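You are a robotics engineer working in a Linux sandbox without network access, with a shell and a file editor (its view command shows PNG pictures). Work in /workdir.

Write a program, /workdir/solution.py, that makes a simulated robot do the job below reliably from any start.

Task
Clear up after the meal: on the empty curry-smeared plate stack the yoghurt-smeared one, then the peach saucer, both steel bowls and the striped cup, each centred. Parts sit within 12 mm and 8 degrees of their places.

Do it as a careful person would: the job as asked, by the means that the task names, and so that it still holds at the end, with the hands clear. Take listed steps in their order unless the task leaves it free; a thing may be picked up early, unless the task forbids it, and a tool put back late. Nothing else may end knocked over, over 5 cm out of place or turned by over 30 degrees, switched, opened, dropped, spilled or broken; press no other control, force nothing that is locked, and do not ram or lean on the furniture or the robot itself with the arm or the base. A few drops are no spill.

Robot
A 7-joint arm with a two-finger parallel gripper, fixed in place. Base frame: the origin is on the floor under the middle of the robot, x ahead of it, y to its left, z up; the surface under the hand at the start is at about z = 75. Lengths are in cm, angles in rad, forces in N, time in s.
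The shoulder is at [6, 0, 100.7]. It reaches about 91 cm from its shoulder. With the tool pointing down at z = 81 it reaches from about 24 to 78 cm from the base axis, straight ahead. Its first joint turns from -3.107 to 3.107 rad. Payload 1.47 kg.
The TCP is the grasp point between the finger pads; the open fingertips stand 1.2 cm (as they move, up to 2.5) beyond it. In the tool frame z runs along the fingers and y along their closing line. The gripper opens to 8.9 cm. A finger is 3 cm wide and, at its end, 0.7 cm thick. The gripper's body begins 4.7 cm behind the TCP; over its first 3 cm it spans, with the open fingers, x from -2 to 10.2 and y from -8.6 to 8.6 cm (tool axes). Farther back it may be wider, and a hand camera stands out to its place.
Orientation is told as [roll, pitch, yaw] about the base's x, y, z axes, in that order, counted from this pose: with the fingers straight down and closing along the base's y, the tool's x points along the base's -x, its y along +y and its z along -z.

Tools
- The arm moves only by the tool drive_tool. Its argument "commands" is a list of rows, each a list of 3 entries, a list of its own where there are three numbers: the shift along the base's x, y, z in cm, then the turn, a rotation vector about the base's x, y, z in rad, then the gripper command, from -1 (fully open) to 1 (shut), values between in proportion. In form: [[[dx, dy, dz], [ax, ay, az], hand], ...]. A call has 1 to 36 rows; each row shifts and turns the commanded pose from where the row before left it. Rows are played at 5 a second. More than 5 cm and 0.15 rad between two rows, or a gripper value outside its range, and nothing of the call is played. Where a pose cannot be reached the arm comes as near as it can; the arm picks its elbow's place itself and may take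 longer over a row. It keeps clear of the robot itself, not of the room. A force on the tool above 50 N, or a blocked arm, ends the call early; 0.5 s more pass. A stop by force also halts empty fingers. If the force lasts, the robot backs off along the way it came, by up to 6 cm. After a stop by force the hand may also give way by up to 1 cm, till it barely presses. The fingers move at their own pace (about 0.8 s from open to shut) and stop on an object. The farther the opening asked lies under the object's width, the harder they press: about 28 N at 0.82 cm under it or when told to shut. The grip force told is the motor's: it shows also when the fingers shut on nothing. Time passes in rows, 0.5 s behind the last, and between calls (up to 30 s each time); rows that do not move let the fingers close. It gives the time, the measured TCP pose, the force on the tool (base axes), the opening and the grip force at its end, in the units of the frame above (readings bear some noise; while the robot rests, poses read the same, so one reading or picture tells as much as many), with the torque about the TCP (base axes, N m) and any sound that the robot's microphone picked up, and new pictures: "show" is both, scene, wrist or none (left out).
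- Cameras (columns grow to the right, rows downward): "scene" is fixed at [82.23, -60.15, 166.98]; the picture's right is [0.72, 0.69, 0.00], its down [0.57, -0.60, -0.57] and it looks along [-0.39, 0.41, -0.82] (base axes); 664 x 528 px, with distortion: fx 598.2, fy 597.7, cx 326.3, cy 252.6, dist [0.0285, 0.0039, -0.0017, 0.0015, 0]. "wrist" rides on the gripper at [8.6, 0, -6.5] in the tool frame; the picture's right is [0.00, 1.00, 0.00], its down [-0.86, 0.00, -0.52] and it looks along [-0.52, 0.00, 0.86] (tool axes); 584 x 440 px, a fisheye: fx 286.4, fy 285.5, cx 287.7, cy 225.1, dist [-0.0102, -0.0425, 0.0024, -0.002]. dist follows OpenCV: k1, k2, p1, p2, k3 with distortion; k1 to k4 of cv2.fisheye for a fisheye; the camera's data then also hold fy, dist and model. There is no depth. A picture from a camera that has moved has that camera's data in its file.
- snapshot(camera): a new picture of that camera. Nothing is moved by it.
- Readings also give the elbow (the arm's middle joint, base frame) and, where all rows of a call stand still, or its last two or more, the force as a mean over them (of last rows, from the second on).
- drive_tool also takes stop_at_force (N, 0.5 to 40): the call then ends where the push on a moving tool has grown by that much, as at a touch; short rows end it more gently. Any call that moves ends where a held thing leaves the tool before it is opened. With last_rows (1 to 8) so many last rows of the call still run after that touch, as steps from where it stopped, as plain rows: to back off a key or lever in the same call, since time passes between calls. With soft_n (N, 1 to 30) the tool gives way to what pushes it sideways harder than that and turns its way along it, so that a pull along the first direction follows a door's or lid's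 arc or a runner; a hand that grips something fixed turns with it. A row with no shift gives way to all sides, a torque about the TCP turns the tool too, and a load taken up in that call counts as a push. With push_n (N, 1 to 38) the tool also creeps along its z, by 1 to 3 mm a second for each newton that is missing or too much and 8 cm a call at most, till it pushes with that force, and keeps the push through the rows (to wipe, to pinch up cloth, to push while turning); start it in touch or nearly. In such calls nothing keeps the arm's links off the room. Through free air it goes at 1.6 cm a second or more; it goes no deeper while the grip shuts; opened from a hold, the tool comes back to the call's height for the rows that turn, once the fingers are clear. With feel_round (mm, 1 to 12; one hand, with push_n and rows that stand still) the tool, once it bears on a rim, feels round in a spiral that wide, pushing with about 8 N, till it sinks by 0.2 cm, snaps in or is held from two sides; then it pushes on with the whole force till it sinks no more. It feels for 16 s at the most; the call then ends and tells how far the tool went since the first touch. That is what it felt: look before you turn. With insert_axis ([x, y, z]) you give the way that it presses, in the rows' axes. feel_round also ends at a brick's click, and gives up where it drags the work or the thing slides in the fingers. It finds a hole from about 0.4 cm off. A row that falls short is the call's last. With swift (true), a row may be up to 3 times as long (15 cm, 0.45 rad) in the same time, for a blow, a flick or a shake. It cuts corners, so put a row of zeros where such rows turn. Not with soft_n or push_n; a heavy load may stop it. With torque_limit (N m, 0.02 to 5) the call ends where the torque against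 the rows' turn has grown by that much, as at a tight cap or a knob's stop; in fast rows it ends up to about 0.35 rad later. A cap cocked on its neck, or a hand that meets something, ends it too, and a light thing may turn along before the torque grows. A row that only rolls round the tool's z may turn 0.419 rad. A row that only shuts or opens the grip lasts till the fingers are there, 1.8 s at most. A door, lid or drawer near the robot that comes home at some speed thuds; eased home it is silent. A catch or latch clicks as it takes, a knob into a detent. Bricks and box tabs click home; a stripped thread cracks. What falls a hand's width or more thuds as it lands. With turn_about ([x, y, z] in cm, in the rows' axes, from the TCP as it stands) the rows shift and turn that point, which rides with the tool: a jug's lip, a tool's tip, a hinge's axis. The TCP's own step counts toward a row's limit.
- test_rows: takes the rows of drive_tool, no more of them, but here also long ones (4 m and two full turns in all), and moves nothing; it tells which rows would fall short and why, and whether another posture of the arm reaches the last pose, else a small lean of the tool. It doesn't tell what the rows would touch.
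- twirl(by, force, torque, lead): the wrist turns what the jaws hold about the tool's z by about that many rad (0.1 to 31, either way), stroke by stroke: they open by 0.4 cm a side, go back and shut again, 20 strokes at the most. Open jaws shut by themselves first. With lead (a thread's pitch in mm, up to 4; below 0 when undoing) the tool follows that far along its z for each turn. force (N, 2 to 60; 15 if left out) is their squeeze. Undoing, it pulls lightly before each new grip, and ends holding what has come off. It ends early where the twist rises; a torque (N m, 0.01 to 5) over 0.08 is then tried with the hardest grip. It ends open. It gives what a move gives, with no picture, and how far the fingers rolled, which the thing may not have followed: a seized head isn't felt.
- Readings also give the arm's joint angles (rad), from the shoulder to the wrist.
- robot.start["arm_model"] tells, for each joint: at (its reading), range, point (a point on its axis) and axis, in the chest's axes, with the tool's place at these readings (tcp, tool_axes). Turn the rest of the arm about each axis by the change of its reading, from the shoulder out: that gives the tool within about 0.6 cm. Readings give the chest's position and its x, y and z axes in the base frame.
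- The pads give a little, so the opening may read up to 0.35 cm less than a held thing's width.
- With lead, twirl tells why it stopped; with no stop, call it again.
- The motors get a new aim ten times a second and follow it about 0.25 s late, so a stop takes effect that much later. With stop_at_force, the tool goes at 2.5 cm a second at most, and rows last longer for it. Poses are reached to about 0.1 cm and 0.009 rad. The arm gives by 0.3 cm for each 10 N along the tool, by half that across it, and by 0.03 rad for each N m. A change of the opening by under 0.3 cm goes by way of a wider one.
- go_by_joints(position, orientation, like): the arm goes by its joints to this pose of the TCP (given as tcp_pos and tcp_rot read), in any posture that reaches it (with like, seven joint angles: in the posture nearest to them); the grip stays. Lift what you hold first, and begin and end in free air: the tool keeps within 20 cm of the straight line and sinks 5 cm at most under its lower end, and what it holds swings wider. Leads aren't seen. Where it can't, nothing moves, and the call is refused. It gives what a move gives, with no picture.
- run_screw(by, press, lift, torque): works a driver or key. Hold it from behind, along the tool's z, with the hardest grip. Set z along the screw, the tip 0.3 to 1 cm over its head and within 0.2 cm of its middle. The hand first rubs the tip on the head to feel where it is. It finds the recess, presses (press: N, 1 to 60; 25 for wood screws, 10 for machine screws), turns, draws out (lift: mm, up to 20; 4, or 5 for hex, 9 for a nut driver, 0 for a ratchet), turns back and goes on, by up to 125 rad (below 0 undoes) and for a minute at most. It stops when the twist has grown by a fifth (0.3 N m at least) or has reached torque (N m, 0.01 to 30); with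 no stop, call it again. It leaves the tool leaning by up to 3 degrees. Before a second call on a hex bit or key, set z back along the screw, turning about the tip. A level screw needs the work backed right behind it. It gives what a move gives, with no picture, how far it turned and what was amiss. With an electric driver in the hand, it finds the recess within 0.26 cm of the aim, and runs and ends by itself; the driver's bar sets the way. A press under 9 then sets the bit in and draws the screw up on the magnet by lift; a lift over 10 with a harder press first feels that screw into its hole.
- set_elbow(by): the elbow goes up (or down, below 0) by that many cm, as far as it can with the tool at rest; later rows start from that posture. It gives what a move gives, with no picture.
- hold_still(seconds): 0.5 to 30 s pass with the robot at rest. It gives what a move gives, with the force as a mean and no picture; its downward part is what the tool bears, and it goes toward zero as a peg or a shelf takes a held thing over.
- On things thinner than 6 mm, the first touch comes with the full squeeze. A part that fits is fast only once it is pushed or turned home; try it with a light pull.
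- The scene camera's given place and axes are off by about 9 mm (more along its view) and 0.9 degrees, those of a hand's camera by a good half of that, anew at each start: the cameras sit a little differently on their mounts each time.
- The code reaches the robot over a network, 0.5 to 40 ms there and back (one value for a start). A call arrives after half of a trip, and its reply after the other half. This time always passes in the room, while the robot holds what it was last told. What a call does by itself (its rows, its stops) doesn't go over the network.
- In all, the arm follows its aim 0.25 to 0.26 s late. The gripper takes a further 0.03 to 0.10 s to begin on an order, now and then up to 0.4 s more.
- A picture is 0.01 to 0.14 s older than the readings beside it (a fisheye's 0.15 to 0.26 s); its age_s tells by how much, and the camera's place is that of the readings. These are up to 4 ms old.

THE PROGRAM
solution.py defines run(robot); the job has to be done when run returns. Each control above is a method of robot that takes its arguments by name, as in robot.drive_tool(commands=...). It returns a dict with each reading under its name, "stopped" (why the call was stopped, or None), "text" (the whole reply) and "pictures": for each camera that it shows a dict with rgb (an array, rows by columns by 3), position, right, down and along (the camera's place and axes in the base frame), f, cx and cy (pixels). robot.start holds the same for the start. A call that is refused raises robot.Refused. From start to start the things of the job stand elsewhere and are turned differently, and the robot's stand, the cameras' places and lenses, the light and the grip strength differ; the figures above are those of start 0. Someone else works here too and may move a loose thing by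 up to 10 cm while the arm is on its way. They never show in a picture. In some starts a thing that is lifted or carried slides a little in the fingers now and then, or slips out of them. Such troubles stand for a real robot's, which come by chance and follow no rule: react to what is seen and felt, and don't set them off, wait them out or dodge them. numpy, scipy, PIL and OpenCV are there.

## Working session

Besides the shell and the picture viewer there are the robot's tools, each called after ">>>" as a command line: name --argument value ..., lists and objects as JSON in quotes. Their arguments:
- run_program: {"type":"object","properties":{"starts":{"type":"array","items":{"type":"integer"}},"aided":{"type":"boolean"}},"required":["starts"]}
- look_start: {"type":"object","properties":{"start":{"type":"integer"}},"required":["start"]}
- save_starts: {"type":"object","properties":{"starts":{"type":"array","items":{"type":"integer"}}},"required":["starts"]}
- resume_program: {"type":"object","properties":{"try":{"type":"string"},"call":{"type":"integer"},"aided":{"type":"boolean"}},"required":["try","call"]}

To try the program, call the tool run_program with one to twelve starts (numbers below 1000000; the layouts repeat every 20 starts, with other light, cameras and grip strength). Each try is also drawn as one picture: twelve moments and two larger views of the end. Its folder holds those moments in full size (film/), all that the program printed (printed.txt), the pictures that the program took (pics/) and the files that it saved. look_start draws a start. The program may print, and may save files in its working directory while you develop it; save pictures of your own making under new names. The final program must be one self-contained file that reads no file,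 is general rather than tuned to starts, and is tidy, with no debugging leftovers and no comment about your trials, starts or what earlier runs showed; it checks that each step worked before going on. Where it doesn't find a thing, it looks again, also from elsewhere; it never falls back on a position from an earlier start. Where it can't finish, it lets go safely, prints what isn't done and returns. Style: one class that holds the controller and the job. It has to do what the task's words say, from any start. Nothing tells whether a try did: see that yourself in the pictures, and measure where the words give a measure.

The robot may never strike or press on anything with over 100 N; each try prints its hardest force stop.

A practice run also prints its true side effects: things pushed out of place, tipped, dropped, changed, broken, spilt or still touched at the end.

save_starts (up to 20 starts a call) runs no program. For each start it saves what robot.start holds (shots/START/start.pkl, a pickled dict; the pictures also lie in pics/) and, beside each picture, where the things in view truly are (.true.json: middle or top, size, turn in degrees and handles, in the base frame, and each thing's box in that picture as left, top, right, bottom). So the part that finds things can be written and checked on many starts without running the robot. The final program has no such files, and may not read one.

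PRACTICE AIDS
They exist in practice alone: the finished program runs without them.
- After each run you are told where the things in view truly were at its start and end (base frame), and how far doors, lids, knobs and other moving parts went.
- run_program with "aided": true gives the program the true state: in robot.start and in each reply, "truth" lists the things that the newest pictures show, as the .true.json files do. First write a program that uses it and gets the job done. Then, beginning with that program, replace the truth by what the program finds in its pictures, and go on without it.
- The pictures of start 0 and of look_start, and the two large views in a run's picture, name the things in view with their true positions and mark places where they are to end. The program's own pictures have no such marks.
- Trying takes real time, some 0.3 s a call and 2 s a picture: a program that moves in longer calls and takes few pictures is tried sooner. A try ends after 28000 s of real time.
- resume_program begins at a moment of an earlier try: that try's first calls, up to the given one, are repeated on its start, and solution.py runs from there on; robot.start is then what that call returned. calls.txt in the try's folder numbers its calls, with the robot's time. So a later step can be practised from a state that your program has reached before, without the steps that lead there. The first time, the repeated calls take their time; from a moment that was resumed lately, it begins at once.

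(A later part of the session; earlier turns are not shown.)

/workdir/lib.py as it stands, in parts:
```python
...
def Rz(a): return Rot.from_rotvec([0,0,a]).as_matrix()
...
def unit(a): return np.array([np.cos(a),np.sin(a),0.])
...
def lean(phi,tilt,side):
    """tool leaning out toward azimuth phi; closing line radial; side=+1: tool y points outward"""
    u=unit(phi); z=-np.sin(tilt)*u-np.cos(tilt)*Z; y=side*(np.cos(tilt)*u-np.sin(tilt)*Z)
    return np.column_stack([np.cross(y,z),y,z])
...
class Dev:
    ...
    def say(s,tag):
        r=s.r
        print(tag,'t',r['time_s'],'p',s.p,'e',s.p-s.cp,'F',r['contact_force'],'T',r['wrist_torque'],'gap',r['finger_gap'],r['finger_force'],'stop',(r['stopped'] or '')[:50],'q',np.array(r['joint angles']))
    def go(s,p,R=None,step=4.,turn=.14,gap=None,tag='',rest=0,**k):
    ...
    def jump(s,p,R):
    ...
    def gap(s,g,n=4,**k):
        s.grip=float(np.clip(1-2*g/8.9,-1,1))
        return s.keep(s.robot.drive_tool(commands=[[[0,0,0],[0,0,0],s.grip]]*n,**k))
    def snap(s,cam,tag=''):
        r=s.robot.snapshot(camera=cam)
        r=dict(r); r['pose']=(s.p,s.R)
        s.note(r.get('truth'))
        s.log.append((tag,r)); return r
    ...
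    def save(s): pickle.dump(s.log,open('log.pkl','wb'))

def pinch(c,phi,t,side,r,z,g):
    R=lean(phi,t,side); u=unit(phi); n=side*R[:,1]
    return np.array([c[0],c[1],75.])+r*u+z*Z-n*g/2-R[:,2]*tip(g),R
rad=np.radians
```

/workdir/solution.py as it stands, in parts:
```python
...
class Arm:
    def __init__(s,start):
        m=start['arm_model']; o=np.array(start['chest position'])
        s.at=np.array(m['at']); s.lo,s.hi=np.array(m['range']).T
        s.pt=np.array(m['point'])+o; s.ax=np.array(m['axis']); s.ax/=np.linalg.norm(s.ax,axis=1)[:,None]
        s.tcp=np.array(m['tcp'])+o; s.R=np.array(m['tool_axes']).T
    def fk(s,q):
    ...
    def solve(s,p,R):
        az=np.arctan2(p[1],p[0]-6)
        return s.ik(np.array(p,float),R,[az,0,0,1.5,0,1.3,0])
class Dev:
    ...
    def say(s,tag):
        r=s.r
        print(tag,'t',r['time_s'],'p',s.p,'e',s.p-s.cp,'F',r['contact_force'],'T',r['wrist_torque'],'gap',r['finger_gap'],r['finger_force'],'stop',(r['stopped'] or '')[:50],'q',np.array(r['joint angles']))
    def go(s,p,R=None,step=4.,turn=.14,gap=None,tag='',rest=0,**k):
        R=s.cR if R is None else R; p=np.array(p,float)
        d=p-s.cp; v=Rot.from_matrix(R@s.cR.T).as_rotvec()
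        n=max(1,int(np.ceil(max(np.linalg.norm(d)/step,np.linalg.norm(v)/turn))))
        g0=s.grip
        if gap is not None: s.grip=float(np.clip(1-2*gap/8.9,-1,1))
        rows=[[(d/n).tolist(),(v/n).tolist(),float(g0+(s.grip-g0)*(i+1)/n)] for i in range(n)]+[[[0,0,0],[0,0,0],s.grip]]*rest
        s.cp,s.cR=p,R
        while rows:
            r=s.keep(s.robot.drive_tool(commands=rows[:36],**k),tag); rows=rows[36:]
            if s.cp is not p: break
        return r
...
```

View /workdir/v/s.png

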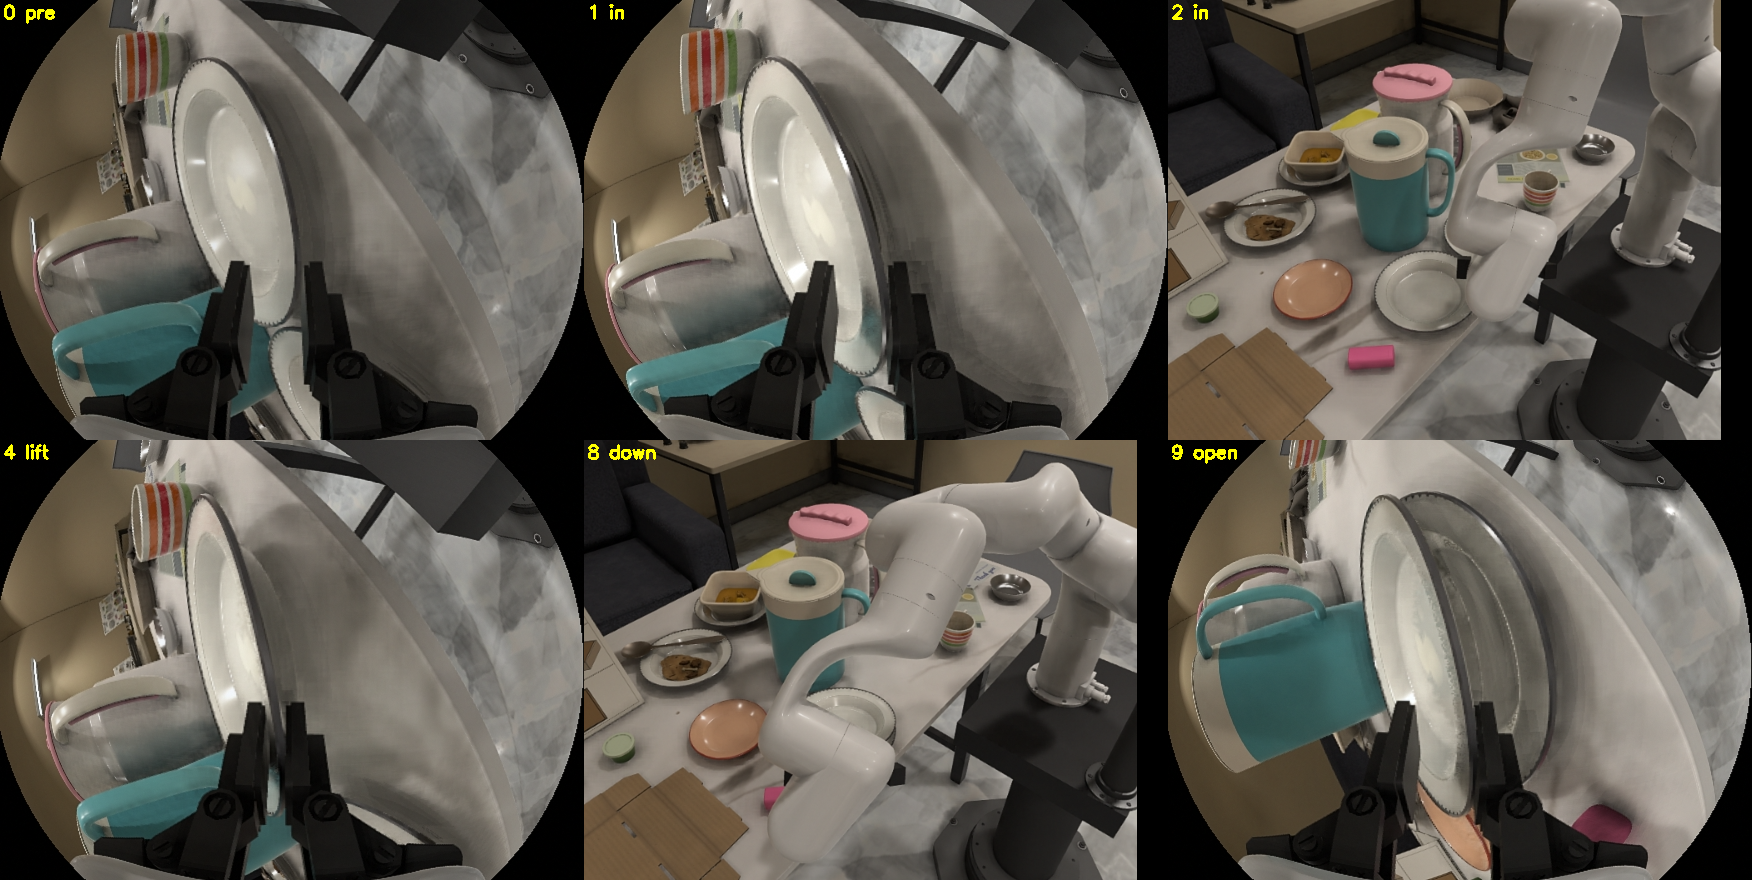

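```bash
cd /workdir; cat >> lib.py <<'E'
class View:
    def __init__(s,pic):
        s.pic=pic; s.rgb=pic['rgb']; s.o=np.array(pic['position'],float)
        s.A=np.array([pic['right'],pic['down'],pic['along']],float)
    def project(s,P):
        p=s.pic; c=(np.asarray(P,float)-s.o)@s.A.T; k=p['dist']
        if p['model']=='fisheye':
            r=np.hypot(c[...,0],c[...,1])+1e-9; th=np.arctan2(r,c[...,2]); t2=np.minimum(th,1.25)**2
            f=th*(1+t2*(k[0]+t2*(k[1]+t2*(k[2]+t2*k[3]))))/r; x,y=c[...,0]*f,c[...,1]*f
        else:
            z=np.maximum(c[...,2],1e-3); a,b=c[...,0]/z,c[...,1]/z; r2=np.minimum(a*a+b*b,2); f=1+r2*(k[0]+r2*(k[1]+r2*k[4]))
            x=a*f+2*k[2]*a*b+k[3]*(r2+2*a*a); y=b*f+k[2]*(r2+2*b*b)+2*k[3]*a*b
        return np.stack([x*p['f']+p['cx'],y*p['fy']+p['cy']],-1)
    def ortho(s,c,half,z,res):
        g=np.arange(-half,half,res); X,Y=np.meshgrid(c[0]+g,c[1]-g)
        uv=s.project(np.stack([X,Y,np.full_like(X,z)],-1)).astype(np.float32)
        return cv2.remap(s.rgb,uv[...,0],uv[...,1],cv2.INTER_LINEAR)
E
cat > e4.py <<'E'
def move(d,name,idx,C,phi,phi2,t,t2,side,r,z,g,lift,via=None,gopen=2.2,back=4):
    def me():
        ts=[x for x in d.truth if x['name']==name]
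        return min(ts,key=lambda x:np.linalg.norm(np.array(x['centre'])-d.p)+(100 if name=='steel bowl' and idx==1 and x['centre']==first[0] else 0)) if ts else None
    def tell(tag):
        d.snap('wrist',name[:6]+tag); m=me(); print(name,tag,'p',d.p,'gap',d.r['finger_gap'],'F',d.r['contact_force'],(d.r['stopped'] or '')[:30],'|',m and (m['centre'],m['tilt']))
    c=SRC[name][idx]
    p,R=pinch(c,phi,t,side,r,z,g)
    d.jump(np.r_[(p-4*R[:,2])[:2],106],R); d.cp=d.p
    d.go(p-4*R[:,2],R,gap=g,rest=2); d.cp=(d.cp+d.p)/2
    d.go(p,R,step=.5,stop_at_force=3); tell('in')
    if t2-t>rad(10):
        d.gap(1.1); tell('half')
        d.go(d.cp+[0,0,1.5],gap=0.5,step=.4)
        d.go(d.cp+[0,0,1.],gap=0.,step=.4,rest=1); tell('shut')
    else: d.gap(0); tell('shut')
    d.go(np.r_[d.cp[:2],p[2]+lift],lean(phi,t2,side),step=1,turn=.08,rest=2); tell('lift')
    R2=lean(phi2,t2,side)
    for v in via or []: d.go(np.r_[v[:2],p[2]+lift],lean(v[2],t2,side),step=3)
    d.go(np.r_[(C+(p-c)@Rz(phi2-phi).T)[:2],p[2]+lift],R2,step=3,rest=2); tell('over')
    off=np.array(me()['centre'])-d.p
    d.go(np.r_[(C-off)[:2],d.cp[2]]); d.go(np.r_[d.cp[:2],p[2]],step=.3,stop_at_force=2); tell('down')
    n=side*R2[:,1]
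    d.go(d.cp-n*(gopen-d.r['finger_gap'])/2,gap=gopen,rest=2); tell('open')
    d.go(d.cp-back*R2[:,2],step=.5); tell('out')
    first[0]=me()['centre']
    d.go(np.r_[d.cp[:2],106])
SRC={};first=[None]
def run(robot):
    d=Dev(robot)
    try:
        for n in d.T: SRC[n]=sorted([np.array(t['centre']) for t in d.T[n]],key=lambda c:c[0])
        C=d.c('curry plate'); cup=d.T['striped cup'][0]
        d.go([33,5,106])
        move(d,'yoghurt plate',0,C,rad(125),rad(150),rad(54),rad(58),1,7.25,.8,2.,4,via=[(19,27,rad(130)),(19,40,rad(145))])
        move(d,'peach saucer',0,C,rad(180),rad(170),rad(42),rad(55),1,5.5,.8,2.4,6)
        move(d,'steel bowl',0,C,rad(200),rad(200),rad(32),rad(32),-1,3.9,1.,2.,8.5,via=[(23,0,rad(200)),(23,20,rad(200))],gopen=1.5)
        move(d,'steel bowl',1,C,rad(215),rad(200),rad(32),rad(32),-1,3.9,1.,2.,8.5,via=[(40,-6,rad(200)),(25,5,rad(200)),(23,20,rad(200))],gopen=1.5)
        a=rad(cup['yaw']); c=np.array(cup['centre'])-1.35*unit(a)
        R=lean(a+np.pi/2,0,-1)
        d.jump([c[0],c[1],100],R); d.cp=d.p; d.go([c[0],c[1],88],R,gap=8.9,rest=2); d.snap('wrist','cup')
        d.go([c[0],c[1],79.8],step=.5,stop_at_force=3); d.say('in'); d.gap(6.6); d.say('grip')
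        d.go([c[0],c[1],87],step=1,rest=2); d.snap('wrist','cup lift'); d.tell('striped cup')
        d.go([24,22,87]);d.go([C[0],C[1],87],rest=2); d.go([C[0],C[1],80],step=.3,stop_at_force=2); d.say('down'); d.snap('wrist','cup down'); d.tell('striped cup')
        d.gap(8.9); d.go([C[0],C[1],95],step=1,rest=2); d.snap('wrist','end'); d.snap('scene','end')
        for n in ('curry plate','yoghurt plate','peach saucer','steel bowl','striped cup'): d.tell(n)
    finally:
        d.save()
E
cat lib.py e4.py > solution.py
```

```text
(no output)
```

>>> run_program --starts '[10]' --aided true

```text
start 10: the program ran to its end; ended at 144 s after 100 calls; force stops 0; side effects: none; picture: runs/006_start10/film.png
truly, at the start (base frame, cm): curry plate middle [29.6, 38.3, 76.4], turned -50.0 degrees; yoghurt plate middle [29.6, 19.5, 76.4], turned -15.0 degrees; peach saucer middle [45.7, 50.8, 76.1], turned -92.0 degrees; steel bowl middle [28.4, -21.9, 76.5], turned -91.0 degrees; steel bowl middle [57.4, -2.8, 76.5], turned -88.0 degrees; striped cup middle [28.4, 2.6, 78.4], turned -80.0 degrees; jug lid middle [55.1, 13.0, 99.7], turned 2.0 degrees; jug lid middle [48.2, 29.8, 97.0], turned 28.0 degrees; water jug middle [52.9, 12.9, 86.9], turned 2.0 degrees; water jug middle [46.0, 28.6, 85.9], turned 28.0 degrees; paper scrap middle [32.5, -4.7, 75.1], its own corners [[32.8, -1.4, 75.0], [29.2, -5.5, 75.0], [32.3, -8.1, 75.0], [35.8, -3.9, 75.0]], 100% lying open; newspaper sheet middle [40.3, -11.1, 75.1], its own corners [[40.1, 1.8, 75.1], [27.6, -8.8, 75.2], [40.5, -24.0, 75.0], [53.0, -13.4, 75.3]], 100% lying open; plastic wrapper middle [38.6, -25.0, 75.2], its own corners [[35.5, -18.1, 75.5], [35.7, -32.0, 75.2], [41.7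, -31.9, 75.0], [41.4, -18.0, 75.2]], 100% lying open; potato piece middle [72.7, 25.3, 77.7], turned -128.0 degrees
truly, at the end (base frame, cm): curry plate middle [29.6, 38.3, 76.4], turned -50.0 degrees; yoghurt plate middle [27.9, 39.4, 77.8], turned 11.0 degrees; peach saucer middle [46.4, 50.8, 76.1], turned -92.0 degrees; steel bowl middle [28.4, -21.9, 76.5], turned -91.0 degrees; steel bowl middle [40.0, -4.0, 76.6], turned -104.0 degrees; striped cup middle [30.5, 36.5, 79.7], turned -74.0 degrees; jug lid middle [48.2, 29.8, 97.0], turned 28.0 degrees; water jug middle [46.0, 28.6, 85.9], turned 28.0 degrees; holder cap middle [25.5, 51.6, 76.4], turned -49.0 degrees; toothpick holder middle [27.9, 53.9, 76.4], turned -46.0 degrees; pizza box inner wall middle [37.5, 63.1, 75.1], turned to -0.0 degrees (shut 90.0, open 0.0); pizza box wall top middle [37.5, 66.0, 75.1], turned to -0.0 degrees (shut 90.0, open 0.0); jug lid middle [55.1, 13.0, 99.7], turned 2.0 degrees; water jug middle [52.9, 12.9, 86.9], turned 2.0 degrees; pizza box left front ear middle [25.7, 69.1, 75.1], turned to -0.0 degrees (shut 90.0, open 0.0); pizza box front wall middle [37.5, 69.0, 75.1], turned to -0.0 degrees (shut 90.0, open 0.0)
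truly, parts that move: pizza box inner wall turns from 90 (shut) to 0 (open) degrees: -0 at the start, -0 to -0 on the way, -0 at the end; pizza box wall top turns from 90 (shut) to 0 (open) degrees: -0 at the start, -0 to -0 on the way, -0 at the end; pizza box left front ear turns from 90 (shut) to 0 (open) degrees: -0 at the start, -0 to -0 on the way, -0 at the end; pizza box front wall turns from 90 (shut) to 0 (open) degrees: -0 at the start, -0 to -0 on the way, -0 at the end; pizza box right front ear turns from 90 (shut) to 0 (open) degrees: -0 at the start, -0 to -0 on the way, -0 at the end; pizza box left side turns from 90 (shut) to 0 (open) degrees: 0 at the start, 0 to 0 on the way, 0 at the end; pizza box left back ear turns from 90 (shut) to 0 (open) degrees: 0 at the start, 0 to 0 on the way, 0 at the end; pizza box left lid wing turns from 90 (shut) to 0 (open) degrees: 0 at the start, 0 to 0 on the way, 0 at the end
105.96] e [-0.13 -0.12 -0.04] F [-0.9, 1.7, 0.0] T [0.0, 0.03, -0.02] gap 1.46 0.0 stop  q [-1.56  1.64  2.23  2.15 -1.26  1.6  -1.52]
steel bowl in p [54.04 -5.37 78.78] gap 2.0 F [-0.2, 0.2, 0.2]  | ([28.4, -21.9, 76.5], 0)
steel bowl shut p [54.05 -5.35 78.71] gap 0.61 F [0.5, -0.3, 0.8]  | ([58.0, -2.5, 76.8], 2)
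steel bowl lift p [53.94 -5.38 87.01] gap 0.61 F [-0.4, -0.4, 0.5]  | ([57.9, -2.5, 85.1], 2)
SHORT ["row 1 (row 1: the arm would meet the robot's body; short by 0.9 cm and 0.0 rad)"]
SHORT ["row 1 (row 1: the arm would meet the robot's body; short by 3.0 cm and 0.0 rad)"]
SHORT ["row 1 (row 1: the arm would meet the robot's body; short by 2.8 cm and 0.0 rad)"]
steel bowl over p [38.88 -4.81 87.25] gap 0.59 F [-0.7, 0.0, -1.1]  | ([43.7, -3.0, 85.0], 2)
SHORT ["row 1 (row 1: the arm would meet the robot's body; short by 3.8 cm and 0.0 rad)"]
SHORT ["row 1 (row 1: the arm would meet the robot's body; short by 0.3 cm and 0.0 rad)"]
steel bowl down p [38.89 -4.81 87.26] gap 0.59 F [-0.2, 0.6, -0.6]  | ([43.7, -3.0, 85.0], 3)
steel bowl open p [39.23 -4.66 87.58] gap 1.48 F [0.4, 0.6, 0.2]  | ([40.0, -4.0, 76.6], 0)
steel bowl out p [37.11 -5.22 90.76] gap 1.48 F [0.2, 0.4, 0.1]  | ([40.0, -4.0, 76.6], 0)
ik [ 0.17 -0.92  0.    2.66  0.    1.41  1.57] 0.0
jump t 118.1 p [28.02  3.89 99.91] e [-0.15 -0.04 -0.09] F [-0.2, 0.3, 0.3] T [0.01, 0.01, -0.01] gap 1.48 0.0 stop  q [-2.15  1.11  2.62  2.63 -0.46  1.57  2.13]
in t 124.1 p [28.19  3.88 79.86] e [ 0.02 -0.05  0.06] F [0.1, -0.3, -0.1] T [0.01, 0.02, -0.02] gap 8.89 0.0 stop  q [-2.52  0.62  2.51  3.06 -0.58  0.68  1.96]
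grip t 125.8 p [28.16  3.87 79.82] e [-0.01 -0.06  0.02] F [0.4, -0.3, -0.1] T [0.01, -0.01, 0.0] gap 7.17 22.9 stop  q [-2.52  0.62  2.5   3.07 -0.58  0.68  1.96]
    striped cup [28.5, 2.7, 85.6] tilt 0 yaw -80.0 [82.2, 89.1]
down t 137.4 p [29.67 38.19 81.62] e [0. 0. 0.] F [-0.6, 1.6, 0.9] T [0.02, 0.03, 0.0] gap 7.18 22.8 stop stopped in row 21: the force on the tool changed b q [-1.56 -0.21  2.58  2.31  0.17  0.67  2.29]
    striped cup [29.9, 36.9, 80.2] tilt 0 yaw -80.0 [76.8, 83.6]
    curry plate [29.6, 38.3, 76.4] tilt 0 yaw -50.0 [75.0, 77.8]
    yoghurt plate [27.9, 39.4, 77.8] tilt 10 yaw 11.0 [74.1, 81.5]
    peach saucer [46.4, 50.8, 76.1] tilt 0 yaw -92.0 [75.0, 77.2]
    steel bowl [28.4, -21.9, 76.5] tilt 0 yaw -91.0 [75.0, 78.0]
    steel bowl [40.0, -4.0, 76.6] tilt 0 yaw -104.0 [75.0, 78.1]
    striped cup [30.5, 36.5, 79.7] tilt 10 yaw -74.0 [75.2, 84.1]
```

```bash
cd /workdir; grep -v '^ik' runs/006_start10/printed.txt | sed -e 's/ F \[[^]]*\] T \[[^]]*\]//' | cut -c1-170 | head -44
```

```text
jump t 3.7 p [ 22.7   29.19 105.74] e [-0.06 -0.07 -0.26] gap 8.88 0.1 stop  q [ 1.39  0.    0.1   1.93 -0.59  1.96 -2.27]
yoghurt plate in p [24.58 26.68 78.31] gap 2.01 F [0.1, -0.2, -0.2]  | ([29.6, 19.5, 76.4], 0)
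yoghurt plate shut p [24.6  26.64 78.42] gap 0.97 F [0.9, 0.2, 3.7]  | ([29.7, 19.4, 76.6], 2)
yoghurt plate lift p [24.69 26.72 82.11] gap 0.68 F [0.8, 0.5, -2.6]  | ([29.7, 19.6, 79.5], 8)
yoghurt plate over p [22.31 42.72 82.35] gap 0.68 F [-0.6, -0.1, -1.5]  | ([29.8, 38.4, 79.7], 8)
yoghurt plate down p [22.09 42.64 80.48] gap 0.68 F [0.4, 0.0, -1.1] stopped in row 8: the force on | ([29.6, 38.3, 77.9], 7)
yoghurt plate open p [22.36 42.43 80.95] gap 2.23 F [-1.4, 0.3, -0.6]  | ([29.6, 38.3, 77.8], 7)
yoghurt plate out p [19.46 44.16 83.16] gap 2.23 F [0.5, 0.5, -1.0]  | ([27.9, 39.5, 78.1], 13)
jump t 25.5 p [ 36.48  50.74 105.77] e [-0.27 -0.06 -0.23] gap 2.2 0.1 stop  q [ 0.62  0.24  0.72  1.72 -0.94  1.2  -3.05]
peach saucer in p [38.53 50.88 79.68] gap 2.32 F [0.9, -0.7, -0.6] stopped in row 7: the force on | ([46.4, 50.8, 76.1], 0)
peach saucer half p [38.51 50.87 79.76] gap 1.12 F [0.2, -0.5, -0.1]  | ([46.4, 50.8, 76.1], 0)
peach saucer shut p [38.59 50.82 82.21] gap 0.0 F [0.7, 0.3, -0.3]  | ([46.4, 50.8, 76.1], 0)
peach saucer lift p [38.53 50.92 84.49] gap 0.0 F [-0.4, 0.4, -0.3]  | ([46.4, 50.8, 76.1], 0)
peach saucer over p [23.44 39.32 84.68] gap 0.0 F [0.5, 0.2, -0.7]  | ([46.4, 50.8, 76.1], 0)
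peach saucer down p [ 6.64 26.81 78.49] gap 0.0 F [-0.4, -0.3, -0.7]  | ([46.4, 50.8, 76.1], 0)
peach saucer open p [ 7.33 26.66 79.37] gap 2.18 F [-0.6, -0.8, -0.6]  | ([46.4, 50.8, 76.1], 0)
peach saucer out p [ 4.03 27.29 81.63] gap 2.18 F [-0.6, -0.4, -0.9]  | ([46.4, 50.8, 76.1], 0)
SHORT ["row 30 (row 30: the arm would meet the robot's body; short by 0.6 cm and 0.105 rad)"]
SHORT ["row 1 (row 1: the arm would meet the robot's body; short by 0.9 cm and 0.122 rad)"]
jump t 59.3 p [ 12.28   4.53 105.96] e [0. 0. 0.] gap 2.18 0.0 stop  q [-2.16  0.5   3.05  2.42 -0.08  2.29  0.32]
SHORT ["row 1 (row 1: the arm would meet the robot's body; short by 2.8 cm and 0.14 rad)"]
SHORT ["row 1 (row 1: the arm would meet the robot's body; short by 0.5 cm and 0.017 rad)"]
steel bowl in p [ 12.28   4.53 105.96] gap 2.03 F [0.4, 0.6, 0.0]  | ([28.4, -21.9, 76.5], 0)
steel bowl shut p [ 12.28   4.53 105.96] gap 0.0 F [0.0, -0.4, -1.0]  | ([28.4, -21.9, 76.5], 0)
SHORT ["row 1 (row 1: the arm would meet the robot's body; short by 0.4 cm and 0.052 rad)"]
steel bowl lift p [ 12.29   4.54 105.63] gap 0.0 F [0.4, -0.1, 0.0]  | ([28.4, -21.9, 76.5], 0)
SHORT ["row 1 (row 1: the arm would meet the robot's body; short by 1.7 cm and 0.14 rad)"]
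SHORT ["row 13 (row 13: the arm would meet the robot's body; short by 1.1 cm and 0.07 rad)"]
steel bowl over p [25.16 36.82 87.08] gap 0.0 F [-0.2, -0.4, 0.3]  | ([57.4, -2.8, 76.5], 0)
SHORT ['row 12 (row 12: the arm is stretched; short by 0.7 cm and 0.0 rad)']
steel bowl down p [ 0.18 74.21 78.34] gap 0.0 F [0.6, 0.0, 0.5]  | ([57.4, -2.8, 76.5], 0)
steel bowl open p [ 0.7  74.46 78.75] gap 1.46 F [0.0, 0.3, 0.1]  | ([57.4, -2.8, 76.5], 0)
steel bowl out p [-1.38 73.69 82.26] gap 1.46 F [0.1, -0.2, 0.1]  | ([57.4, -2.8, 76.5], 0)
SHORT ['row 2 (row 2: the arm is stretched; short by 0.8 cm and 0.0 rad)']
jump t 90.1 p [ 51.95  -6.64 105.96] e [-0.13 -0.12 -0.04] gap 1.46 0.0 stop  q [-1.56  1.64  2.23  2.15 -1.26  1.6  -1.52]
steel bowl in p [54.04 -5.37 78.78] gap 2.0 F [-0.2, 0.2, 0.2]  | ([28.4, -21.9, 76.5], 0)
steel bowl shut p [54.05 -5.35 78.71] gap 0.61 F [0.5, -0.3, 0.8]  | ([58.0, -2.5, 76.8], 2)
steel bowl lift p [53.94 -5.38 87.01] gap 0.61 F [-0.4, -0.4, 0.5]  | ([57.9, -2.5, 85.1], 2)
SHORT ["row 1 (row 1: the arm would meet the robot's body; short by 0.9 cm and 0.0 rad)"]
SHORT ["row 1 (row 1: the arm would meet the robot's body; short by 3.0 cm and 0.0 rad)"]
SHORT ["row 1 (row 1: the arm would meet the robot's body; short by 2.8 cm and 0.0 rad)"]
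steel bowl over p [38.88 -4.81 87.25] gap 0.59 F [-0.7, 0.0, -1.1]  | ([43.7, -3.0, 85.0], 2)
SHORT ["row 1 (row 1: the arm would meet the robot's body; short by 3.8 cm and 0.0 rad)"]
SHORT ["row 1 (row 1: the arm would meet the robot's body; short by 0.3 cm and 0.0 rad)"]
```

```bash
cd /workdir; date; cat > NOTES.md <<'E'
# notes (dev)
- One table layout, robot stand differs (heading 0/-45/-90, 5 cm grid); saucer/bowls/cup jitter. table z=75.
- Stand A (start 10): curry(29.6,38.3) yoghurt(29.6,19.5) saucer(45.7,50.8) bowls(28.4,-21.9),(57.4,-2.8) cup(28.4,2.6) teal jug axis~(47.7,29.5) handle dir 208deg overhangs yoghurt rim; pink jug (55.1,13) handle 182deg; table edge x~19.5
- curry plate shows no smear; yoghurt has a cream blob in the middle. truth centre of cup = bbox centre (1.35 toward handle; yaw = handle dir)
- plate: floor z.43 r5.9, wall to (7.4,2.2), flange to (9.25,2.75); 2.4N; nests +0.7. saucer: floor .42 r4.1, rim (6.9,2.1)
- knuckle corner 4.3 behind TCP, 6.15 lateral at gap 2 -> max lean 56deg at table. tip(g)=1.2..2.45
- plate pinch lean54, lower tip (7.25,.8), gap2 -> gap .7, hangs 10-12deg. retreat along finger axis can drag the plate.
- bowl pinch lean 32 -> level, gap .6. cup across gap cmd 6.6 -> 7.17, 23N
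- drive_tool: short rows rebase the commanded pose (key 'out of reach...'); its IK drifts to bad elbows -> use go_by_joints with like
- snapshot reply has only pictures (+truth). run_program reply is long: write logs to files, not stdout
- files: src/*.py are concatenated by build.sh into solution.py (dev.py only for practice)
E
mkdir -p src; cat > src/a_head.py <<'E'
"""Stack the dishes of a finished meal on the empty curry plate.

Everything is found with the hand camera, by the round rims of known size. Plates, saucer and
bowls are pinched at the rim with the hand leaning along the wall; the cup is gripped across.
Lengths are in cm, angles in rad, all in the base frame.
"""
from types import SimpleNamespace as Record

import cv2
import numpy as np
from scipy.optimize import least_squares
from scipy.sparse import coo_matrix
from scipy.sparse.csgraph import dijkstra
from scipy.spatial import ConvexHull
from scipy.spatial.transform import Rotation

TABLE = 75.0
UP = np.array([0.0, 0.0, 1.0])
TOOL_DOWN = np.diag([-1.0, 1.0, -1.0])
CAMERA_PLACE = np.array([8.6, 0.0, -6.5])
CAMERA_AXES = np.array([[0, 1, 0], [-0.856, 0, -0.517], [-0.517, 0, 0.856]])  # right, down, along
OPEN = 8.9
rad = np.radians

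# A pinch: the hand's lean from upright, the opening, and the outer fingertip's place (radius,
# height). sag is how far the dish then hangs; dip is how far its free side is lowered to set it
# down; release lists steps of the outer fingertip (outward, up, lean, opening).
PLATE = Record(
    name="plate", radius=9.25, height=2.75, foot=6.1, floor=0.7,
    lean=rad(54), gap=2.0, tip=(7.25, 0.8), sag=rad(11), dip=rad(8), held=(0.35, 1.4),
    release=[(0, 0.1, 0, 2.0), (2.4, 0.7, rad(-22), 3.5), (1.5, 0.6, 0, 3.5), (0, 4, 0, 3.5)])
SAUCER = Record(
    name="saucer", radius=6.9, height=2.1, foot=4.2, floor=0.42,
    lean=rad(45), gap=2.0, tip=(6.05, 0.65), sag=rad(15), dip=rad(5), held=(0.15, 1.2),
    release=[(0, 0.1, 0, 1.8), (1.6, 0.9, rad(-20), 3.0), (1.0, 1.0, 0, 3.0), (0, 4, 0, 3.0)])
BOWL = Record(
    name="bowl", radius=4.8, height=3.0, foot=2.9, floor=0.5,
    lean=rad(32), gap=2.0, tip=(4.55, 1.0), sag=rad(2), dip=0.0, held=(0.2, 1.2),
    release=[(0, 0.1, 0, 2.0), (1.0, 1.2, rad(-10), 2.6), (0.8, 1.2, 0, 2.6), (0, 4, 0, 2.6)])
CUP = Record(
    name="cup", radius=3.6, height=6.8, foot=2.6, floor=0.5,
    lean=0.0, gap=OPEN, tip=None, sag=0.0, dip=0.0, held=(6.0, 7.8), release=None)


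# ---------------------------------------------------------------- geometry

def heading(angle):
    angle = np.asarray(angle, float)
    return np.stack([np.cos(angle), np.sin(angle), np.zeros_like(angle)], -1)


def turn(vector):
    return Rotation.from_rotvec(vector).as_matrix()


def spin(angle):
    """Rotation about the vertical, for one angle or many."""
    return turn(np.asarray(angle, float)[..., None] * UP)


def unit(vector):
    return vector / np.linalg.norm(vector, axis=-1, keepdims=True)


def upright_to(normal):
    """The least rotation that takes the vertical to normal."""
    axis = np.cross(UP, normal)
    size = np.linalg.norm(axis, axis=-1, keepdims=True)
    return turn(axis * np.arctan2(size, normal[..., 2:]) / (size + 1e-12))


def tilt_of(normal):
    return float(np.arccos(np.clip(normal[2], -1, 1)))


def apart(a, b):
    """Level distance between two points."""
    return float(np.hypot(a[0] - b[0], a[1] - b[1]))


def fingertip_reach(gap):
    """How far the fingertips stand beyond the TCP; they swing on 5.5 cm links."""
    return np.sqrt(5.5 ** 2 - (gap / 2 - 0.9) ** 2) - 3.0


def hand_spheres(gap):
    """The hand as spheres (x, y, z, radius) in the tool frame."""
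    half = [(0, gap / 2 + 0.2, 0.6, 1.4), (0, gap / 2 + 0.9, -2.0, 1.6),
            (0, 3.9 + 0.37 * gap, -4.8, 1.4), (0, 3.6 + 0.37 * gap, -7.5, 1.6), (0, 1.8, -7.5, 2.9)]
    middle = [(0, 0, -11.5, 4.7), (-4.5, 0, -10, 2.8), (0, 0, -16, 4.6), (0, 0, -21, 5.0),
              (0, 0, -26, 5.2), (8.8, 0, -7.5, 2.6), (6, 0, -11.5, 2.2)]
    return np.array(half + [(x, -y, z, r) for x, y, z, r in half] + middle, float)


def gaps_to(posts, points, radius, half_height=0.0):
    """Distances from spheres, or from discs of some thickness, to upright cylinders.

    posts has rows (x, y, radius, bottom, top); the result has one last axis more than points.
    """
    side = np.hypot(points[..., 0, None] - posts[:, 0], points[..., 1, None] - posts[:, 1])
    side = side - posts[:, 2]
    over = np.maximum(points[..., 2, None] - posts[:, 4], posts[:, 3] - points[..., 2, None])
    if half_height:
        side, over, radius = side - radius, over - half_height, 0.0
    outside = np.hypot(np.maximum(side, 0), np.maximum(over, 0))
    return outside + np.minimum(np.maximum(side, over), 0) - np.asarray(radius)[..., None]


def grip_in_dish(kind, side):
    """Pose of the tool that takes a dish from its +x side, counted from the rim's middle."""
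    out = np.array([np.cos(kind.lean), 0, -np.sin(kind.lean)])
    along = np.array([-np.sin(kind.lean), 0, -np.cos(kind.lean)])
    axes = np.column_stack([np.cross(side * out, along), side * out, along])
    if kind.tip is None:
        return np.array([0, 0, -1.2]), axes
    tip = np.array([kind.tip[0], 0, kind.tip[1] - kind.height])
    return tip - out * kind.gap / 2 - along * fingertip_reach(kind.gap), axes


def camera_pose(eye, target, roll):
    """Tool poses that put the hand camera at eye, aimed at target, on the side roll of the hand."""
    along = unit(target - eye)
    right = unit(np.cross(along, heading(roll)))
    axes = np.stack([right, np.cross(along, right), along], -1) @ CAMERA_AXES
    axes = Rotation.from_matrix(axes).as_matrix()
    return eye - axes @ CAMERA_PLACE, axes

E
cat > src/c_arm.py <<'E'

class Trouble(Exception):
    """A step didn't work; the job may try it again."""


class DishStacker:
    """The arm's controller and the job."""

    def __init__(self, robot):
        self.robot = robot
        self.reading = robot.start
        self.aim = self.pose()
        self.opening = OPEN
        self.mount = np.zeros(6)
        self.things = {}
        self.stacked = []
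        self.random = np.random.default_rng(0)
        model, chest = robot.start["arm_model"], np.array(robot.start["chest position"])
        self.model = Record(
            at=np.array(model["at"]), range=np.array(model["range"]),
            point=np.array(model["point"]) + chest, axis=unit(np.array(model["axis"])),
            tcp=np.array(model["tcp"]) + chest, tool=np.array(model["tool_axes"]).T)
        self.shoulder = self.model.point[0]

    # ------------------------------------------------------------ the arm's model

    def forward(self, joints):
        """TCP, tool axes, and each joint's point and axis, for many postures."""
        model = self.model
        rot, shift = np.tile(np.eye(3), (len(joints), 1, 1)), np.zeros((len(joints), 3))
        points, axes = [], []
        for point, axis, angle in zip(model.point, model.axis, (joints - model.at).T):
            points.append(rot @ point + shift)
            axes.append(rot @ axis)
            rot = rot @ turn(angle[:, None] * axis)
            shift = points[-1] - rot @ point
        return rot @ model.tcp + shift, rot @ model.tool, np.stack(points, 1), np.stack(axes, 1)

    def postures(self, places, axes):
        """Elbow-up joint angles for many tool poses, and which of them are within reach."""
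        wrist = places - 25 * axes[:, :, 2] - self.shoulder
        joints = np.tile([0, 0.2, 0, 1.8, 0, 1.3, 0], (len(places), 1))
        joints[:, 0] = np.arctan2(wrist[:, 1], wrist[:, 0])
        free = [0, 1, 3, 4, 5]
        for _ in range(14):
            tcp, tool, points, shafts = self.forward(joints)
            error = np.hstack([(places - tcp) / 30, np.cross(tool[:, :, 2], axes[:, :, 2])])
            swing = np.cross(shafts[:, free], tool[:, None, :, 2])
            jacobian = np.concatenate([np.cross(shafts[:, free], (tcp[:, None] - points[:, free])) / 30,
                                       np.cross(tool[:, None, :, 2], swing)], 2)
            normal = jacobian @ jacobian.transpose(0, 2, 1) + 1e-3 * np.eye(5)
            step = np.linalg.solve(normal, jacobian @ error[:, :, None])[:, :, 0]
            joints[:, free] += step * np.minimum(1, 0.6 / (abs(step).max(1, keepdims=True) + 1e-9))
            joints[:, 3] = np.clip(joints[:, 3], 0.3, 3.15)
        tcp, tool, _, _ = self.forward(joints)
        joints[:, 6] = np.arctan2((axes[:, :, 0] * tool[:, :, 1]).sum(1),
                                  (axes[:, :, 0] * tool[:, :, 0]).sum(1))
        good = np.linalg.norm(places - tcp, axis=1) < 0.1
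        good &= np.linalg.norm(tool[:, :, 2] - axes[:, :, 2], axis=1) < 0.01
        return joints, good & (self.joint_room(joints) > 0.04)

    def joint_room(self, joints):
        low, high = self.model.range.T
        room = np.minimum(joints - low, high - joints)
        room[:, 3] = np.minimum(room[:, 3], joints[:, 3] - 0.35)
        room[:, 5] = np.minimum(room[:, 5], joints[:, 5] - 0.15)
        return room.min(1)

    def clearance(self, joints, posts, gap, floor=TABLE):
        """Least distance of hand and forearm from the posts, the table and the robot's column."""
        tcp, tool, points, shafts = self.forward(joints)
        hand = hand_spheres(gap)
        back = np.array([0, 8, 16, 24, 32.0])
        forearm = points[:, 4, None] - shafts[:, 4, None] * back[:, None]
        centres = np.hstack([tcp[:, None] + hand[:, :3] @ tool.transpose(0, 2, 1), forearm])
        radii = np.r_[hand[:, 3], 7.5, 7.5, 6.0, 6.0, 7.5]
        column = np.array([[*self.shoulder[:2], 6.5, 0, self.shoulder[2] + 7]])
        least = gaps_to(column, centres[:, :len(hand) + 1], radii[:len(hand) + 1]).min((1, 2))
        least = np.minimum(least, (centres[:, :, 2] - radii).min(1) - floor)
        return np.minimum(least, gaps_to(posts, centres, radii).min((1, 2), initial=99))

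    def posts(self, without=()):
        """What stands on the table, as upright cylinders (x, y, radius, bottom, top)."""
        rows = []
        for thing in self.things.values():
            if any(thing is other for other in without):
                continue
            x, y, z = thing.centre
            rise = thing.kind.radius * np.sin(tilt_of(thing.normal))
            rows.append((x, y, thing.kind.radius, TABLE, z + rise))
            for reach, radius, bottom, top in getattr(thing.kind, "parts", ()):
                angle = thing.handle if thing.handle is not None else np.arange(0, 6.2, 0.4)
                for way in np.atleast_2d(heading(angle)):
                    rows.append((x + reach * way[0], y + reach * way[1], radius, z + bottom, z + top))
        return np.array(rows, float).reshape(-1, 5)

    # ------------------------------------------------------------ moving

    def pose(self):
        axes = Rotation.from_euler("xyz", self.reading["tcp_rot"]).as_matrix() @ TOOL_DOWN
        return np.array(self.reading["tcp_pos"], float), axes

    def joints(self):
        return np.array(self.reading["joint angles"], float)

    def command(self, name, **arguments):
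        try:
            self.reading = getattr(self.robot, name)(**arguments)
        except self.robot.Refused as refusal:
            raise Trouble(f"the robot refused a move ({refusal})") from None
        return self.reading

    def drive(self, steps, pace=2.0, touch=None, rest=0):
        """Go in straight lines through steps of (place, axes, opening).

        With touch (N) the move ends at a contact; tells whether it did.
        """
        rows = []
        for place, axes, opening in steps:
            shift = place - self.aim[0]
            twist = Rotation.from_matrix(axes @ self.aim[1].T).as_rotvec()
            count = 1 + int(max(np.linalg.norm(shift) / pace,
                                np.linalg.norm(twist) / min(0.14, 0.1 * pace)))
            for gap in np.linspace(self.opening, opening, count + 1)[1:]:
                rows.append([(shift / count).tolist(), (twist / count).tolist(), 1 - 2 * gap / OPEN])
            self.aim, self.opening = (place, axes), opening
        rows += [[[0, 0, 0], [0, 0, 0], 1 - 2 * self.opening / OPEN]] * rest
        guard = {"stop_at_force": touch} if touch else {}
        for first in range(0, len(rows), 36):
            reply = self.command("drive_tool", commands=rows[first:first + 36], **guard)
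            short = any(key.startswith("out of reach") for key in reply)
            if reply["stopped"] or short:
                self.aim = self.pose()
                if touch and "as much as was asked" in (reply["stopped"] or ""):
                    return True
                raise Trouble(reply["stopped"] or "a pose was out of reach")
        return False

    def shift(self, by, **how):
        return self.drive([(self.aim[0] + by, self.aim[1], self.opening)], **how)

    def set_opening(self, gap):
        self.opening = gap
        self.drive([], rest=4)

    def hop(self, joints, place=None, axes=None):
        """One short move by the joints, to a posture and the pose that goes with it."""
        if place is None:
            place, axes = (part[0] for part in self.forward(joints[None])[:2])
        angles = Rotation.from_matrix(axes @ TOOL_DOWN).as_euler("xyz")
        reply = self.command("go_by_joints", position=place.tolist(), orientation=angles.tolist(),
                             like=joints.tolist())
        self.aim = self.pose() if reply["stopped"] else (place, axes)
        if reply["stopped"]:
            raise Trouble(reply["stopped"])

    def travel(self, place, axes):
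        """Take the empty hand to a pose, round and over all that stands on the table."""
        goal, good = self.postures(place[None], axes[None])
        if not good[0]:
            raise Trouble("a pose is out of reach")
        ends = np.vstack([self.joints(), goal])
        posts = self.posts()
        nodes = np.vstack([ends, self.stopovers(ends, place, axes)])
        room = self.clearance(nodes, posts, self.opening)
        weights = np.array([1.5, 1.5, 1, 1, 0.5, 0.5, 0.25])
        cost = np.linalg.norm((nodes[:, None] - nodes) * weights, axis=2) + 0.15
        cost[room < min(3.0, room[:2].min())] = np.inf
        checked = set()
        while True:
            total, before = dijkstra(cost, indices=0, return_predecessors=True)
            if not np.isfinite(total[1]):
                raise Trouble("there is no free way to a pose")
            way = [1]
            while way[0]:
                way.insert(0, before[way[0]])
            legs = set(zip(way, way[1:]))
            if legs <= checked:
                break
            for a, b in legs - checked:
                share = np.linspace(0, 1, 30)
                need = np.minimum(3.5, np.minimum(room[a] + 10 * share, room[b] + 10 * (1 - share)))
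                between = np.linspace(nodes[a], nodes[b], 30)
                if (self.clearance(between, posts, self.opening) < need - 0.5).any():
                    cost[a, b] = np.inf
                checked.add((a, b))
        stops = []
        for a, b in zip(way, way[1:]):
            count = 1 + int(abs((nodes[b] - nodes[a]) * weights).max() / 0.9)
            stops.extend(np.linspace(nodes[a], nodes[b], count + 1)[1:])
        for joints in stops[:-1]:
            self.hop(joints)
        self.hop(goal[0], place, axes)

    def stopovers(self, ends, place, axes):
        """Postures over both ends of a journey, and some high over the table between them."""
        here = self.pose()
        places, turns = [], []
        for point, tool in (here, (place, axes)):
            inward = unit((self.shoulder - point) * [1, 1, 0])
            for rise in (5, 10, 16, 23, 30):
                for pull in (0, 8, 16):
                    places.append(point + rise * UP + pull * inward)
                    turns.append(tool)
        near, good = self.postures(np.array(places), np.array(turns))
        high = ends[0] + (ends[1] - ends[0]) * self.random.uniform(-0.1, 1.1, (40, 1))
        high[:, 1:6] = [-0.2, 0, 1.5, 0, 1.8] + self.random.uniform(-0.3, 0.3, (40, 5)) * [1, 0, 1, 1, 1]
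        return np.vstack([near[good], high[self.joint_room(high) > 0.05]])

    def viewpoint(self, target, distance=24.0, slant=rad(20), unlike=()):
        """The best free pose from which the hand camera sees target, not near the eyes in unlike."""
        grid = np.meshgrid(np.arange(0, 6.2, rad(30)), np.arange(0, 6.2, rad(30)),
                           slant + rad([0, 15, 30]), distance + np.array([0, 7, 15.0]))
        bearing, roll, slants, far = (part.ravel() for part in grid)
        eyes = target + far[:, None] * (np.sin(slants)[:, None] * heading(bearing)
                                        + np.cos(slants)[:, None] * UP)
        places, axes = camera_pose(eyes, target + 0.15 * far[:, None] * -heading(roll), roll)
        joints, good = self.postures(places, axes)
        posts = self.posts()
        room = self.clearance(joints, posts, self.opening)
        cost = np.linalg.norm((joints - self.joints()) * [1, 1, 0, 1, 0.5, 0.5, 0.25], axis=1)
        cost += 4 * (slants - slant) + 0.12 * (far - distance) + np.maximum(0, 6 - room)
        cost += 3 * np.maximum(0, 0.3 - self.joint_room(joints)) + 2 * np.maximum(0, axes[:, 2, 2] + 0.7)
        tall = posts[posts[:, 4] > TABLE + 12]
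        sight = np.linspace(eyes, target, 12)[:-2]
        cost += 1.5 * np.maximum(0, 5 - gaps_to(tall, sight, 0.0).min((0, 2), initial=99))
        for eye in unlike:
            between = np.arccos(np.clip(unit(eyes - target) @ unit(eye - target), -1, 1))
            cost += 8 * np.maximum(0, rad(40) - between)
        cost[~good | (room < 3)] = np.inf
        best = cost.argmin()
        if not np.isfinite(cost[best]):
            raise Trouble("there is no place to look from")
        return places[best], axes[best]

    # ------------------------------------------------------------ planning a carry

    def carry_map(self, dish, grip, start):
        """A grid of ways to hold the level dish between start and the stack, with their costs.

        The dish keeps low, rising only over what is in its way, and stays among the things seen
        on the table, so that it would land on the table if it slipped.
        """
        kind, goal = dish.kind, self.things["curry plate"].centre
        length = max(apart(start, goal), 1e-3)
        along = heading(np.arctan2(goal[1] - start[1], goal[0] - start[0]))
        count = int(round(length / 2.5))
        pitch = length / count if count else 2.5
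        i, j = np.meshgrid(np.arange(-4, count + 5), np.arange(-9, 10), indexing="ij")
        spots = start + (i * pitch)[..., None] * along + (j * 2.0)[..., None] * np.cross(UP, along)
        posts = self.posts(without=[dish])
        low = posts[posts[:, 4] < TABLE + 10]
        beside = np.hypot(spots[..., 0, None] - low[:, 0], spots[..., 1, None] - low[:, 1]) - low[:, 2]
        lift = (low[:, 4] - TABLE + 1.3 - 0.9 * np.maximum(0, beside - kind.foot - 1.2)).max(-1)
        lift = np.maximum(lift, 2.5)
        spots[..., 2] = TABLE + lift + kind.height
        tall = posts[posts[:, 4] >= TABLE + 10]
        room = gaps_to(tall, spots - 0.5 * UP, kind.radius, 0.5).min(-1, initial=99)
        outside = (spots[..., :2] @ self.table[:, :2].T + self.table[:, 2]).max(-1)
        spot_cost = 1 + 0.5 * (lift - 2.5) + 0.15 * np.maximum(0, outside - 1) ** 2

        angles = np.arange(24) * rad(15)
        places = (spots[:, :, None] + spin(angles) @ grip[0]).reshape(-1, 3)
        axes = np.tile(spin(angles) @ grip[1], (i.size, 1, 1))
        joints, good = self.postures(places, axes)
        gap = 1.0 if kind.tip else OPEN
        room = np.minimum(np.repeat(room, 24), self.clearance(joints, posts, gap, TABLE - 5))
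        cost = np.repeat(spot_cost, 24) + self.crowding(room, joints)
        cost[~good] = np.inf
        index = np.arange(cost.size).reshape(*i.shape, 24)
        return Record(places=places, axes=axes, joints=joints, cost=cost, index=index, angles=angles,
                      starts=index[4, 9], goals=index[4 + count, 9], pitch=pitch)

    def crowding(self, room, joints):
        """What it costs to come near things or near the joints' limits."""
        return (0.8 * np.maximum(0, 3 - room) ** 2 + 300 * np.maximum(0, 0.3 - room)
                + 30 * np.maximum(0, 0.35 - self.joint_room(joints)))

    @staticmethod
    def cheapest_way(grid, start_costs, goal_costs):
        """The cost and the nodes of the best way through a carry map."""
        size = grid.cost.size
        tails, heads, weights = [np.full(24, size)], [grid.starts], [start_costs + 1e-6]
        for di, dj, dk in np.ndindex(3, 3, 3):
            di, dj, dk = di - 1, dj - 1, dk - 1
            tail = grid.index[1:-1, 1:-1].ravel()
            head = np.roll(grid.index, (-di, -dj, -dk), (0, 1, 2))[1:-1, 1:-1].ravel()
            length = np.linalg.norm([di * grid.pitch, dj * 2.0, dk * 2.0])
            weight = length * (grid.cost[tail] + grid.cost[head] + 1e-6) / 2 if length else np.inf
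            smooth = abs(grid.joints[tail] - grid.joints[head]).max(1) < 0.7
            tails.append(tail), heads.append(head), weights.append(np.where(smooth, weight, np.inf))
        tails, heads, weights = (np.concatenate(part) for part in (tails, heads, weights))
        keep = np.isfinite(weights)
        graph = coo_matrix((weights[keep], (tails[keep], heads[keep])), shape=(size + 1, size + 1))
        total, before = dijkstra(graph.tocsr(), indices=size, return_predecessors=True)
        total = total[grid.goals] + goal_costs
        way = [grid.goals[total.argmin()]]
        while np.isfinite(total.min()) and before[way[0]] != size:
            way.insert(0, before[way[0]])
        return total.min(), way

    def sweep_costs(self, poses, posts):
        """For each heading, the cost of the worst of some (places, axes, opening) poses."""
        worst = 0.0
        for places, axes, gap in poses:
            joints, good = self.postures(places, axes)
            cost = self.crowding(self.clearance(joints, posts, gap, TABLE - 5), joints)
            worst = np.maximum(worst, np.where(good, cost, np.inf))
        return 10 * worst

    def set_down_costs(self, dish, grip, angles):
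        """The cost of setting the dish on the stack and letting go, for each heading."""
        places, axes = self.set_down_pose(dish, (spin(angles) @ grip[0], spin(angles) @ grip[1]))
        poses = [(places, axes, dish.kind.gap), (places + 8 * UP, axes, dish.kind.gap)]
        if dish.kind.release:
            out = unit((spin(angles) @ grip[0]) * [1, 1, 0])
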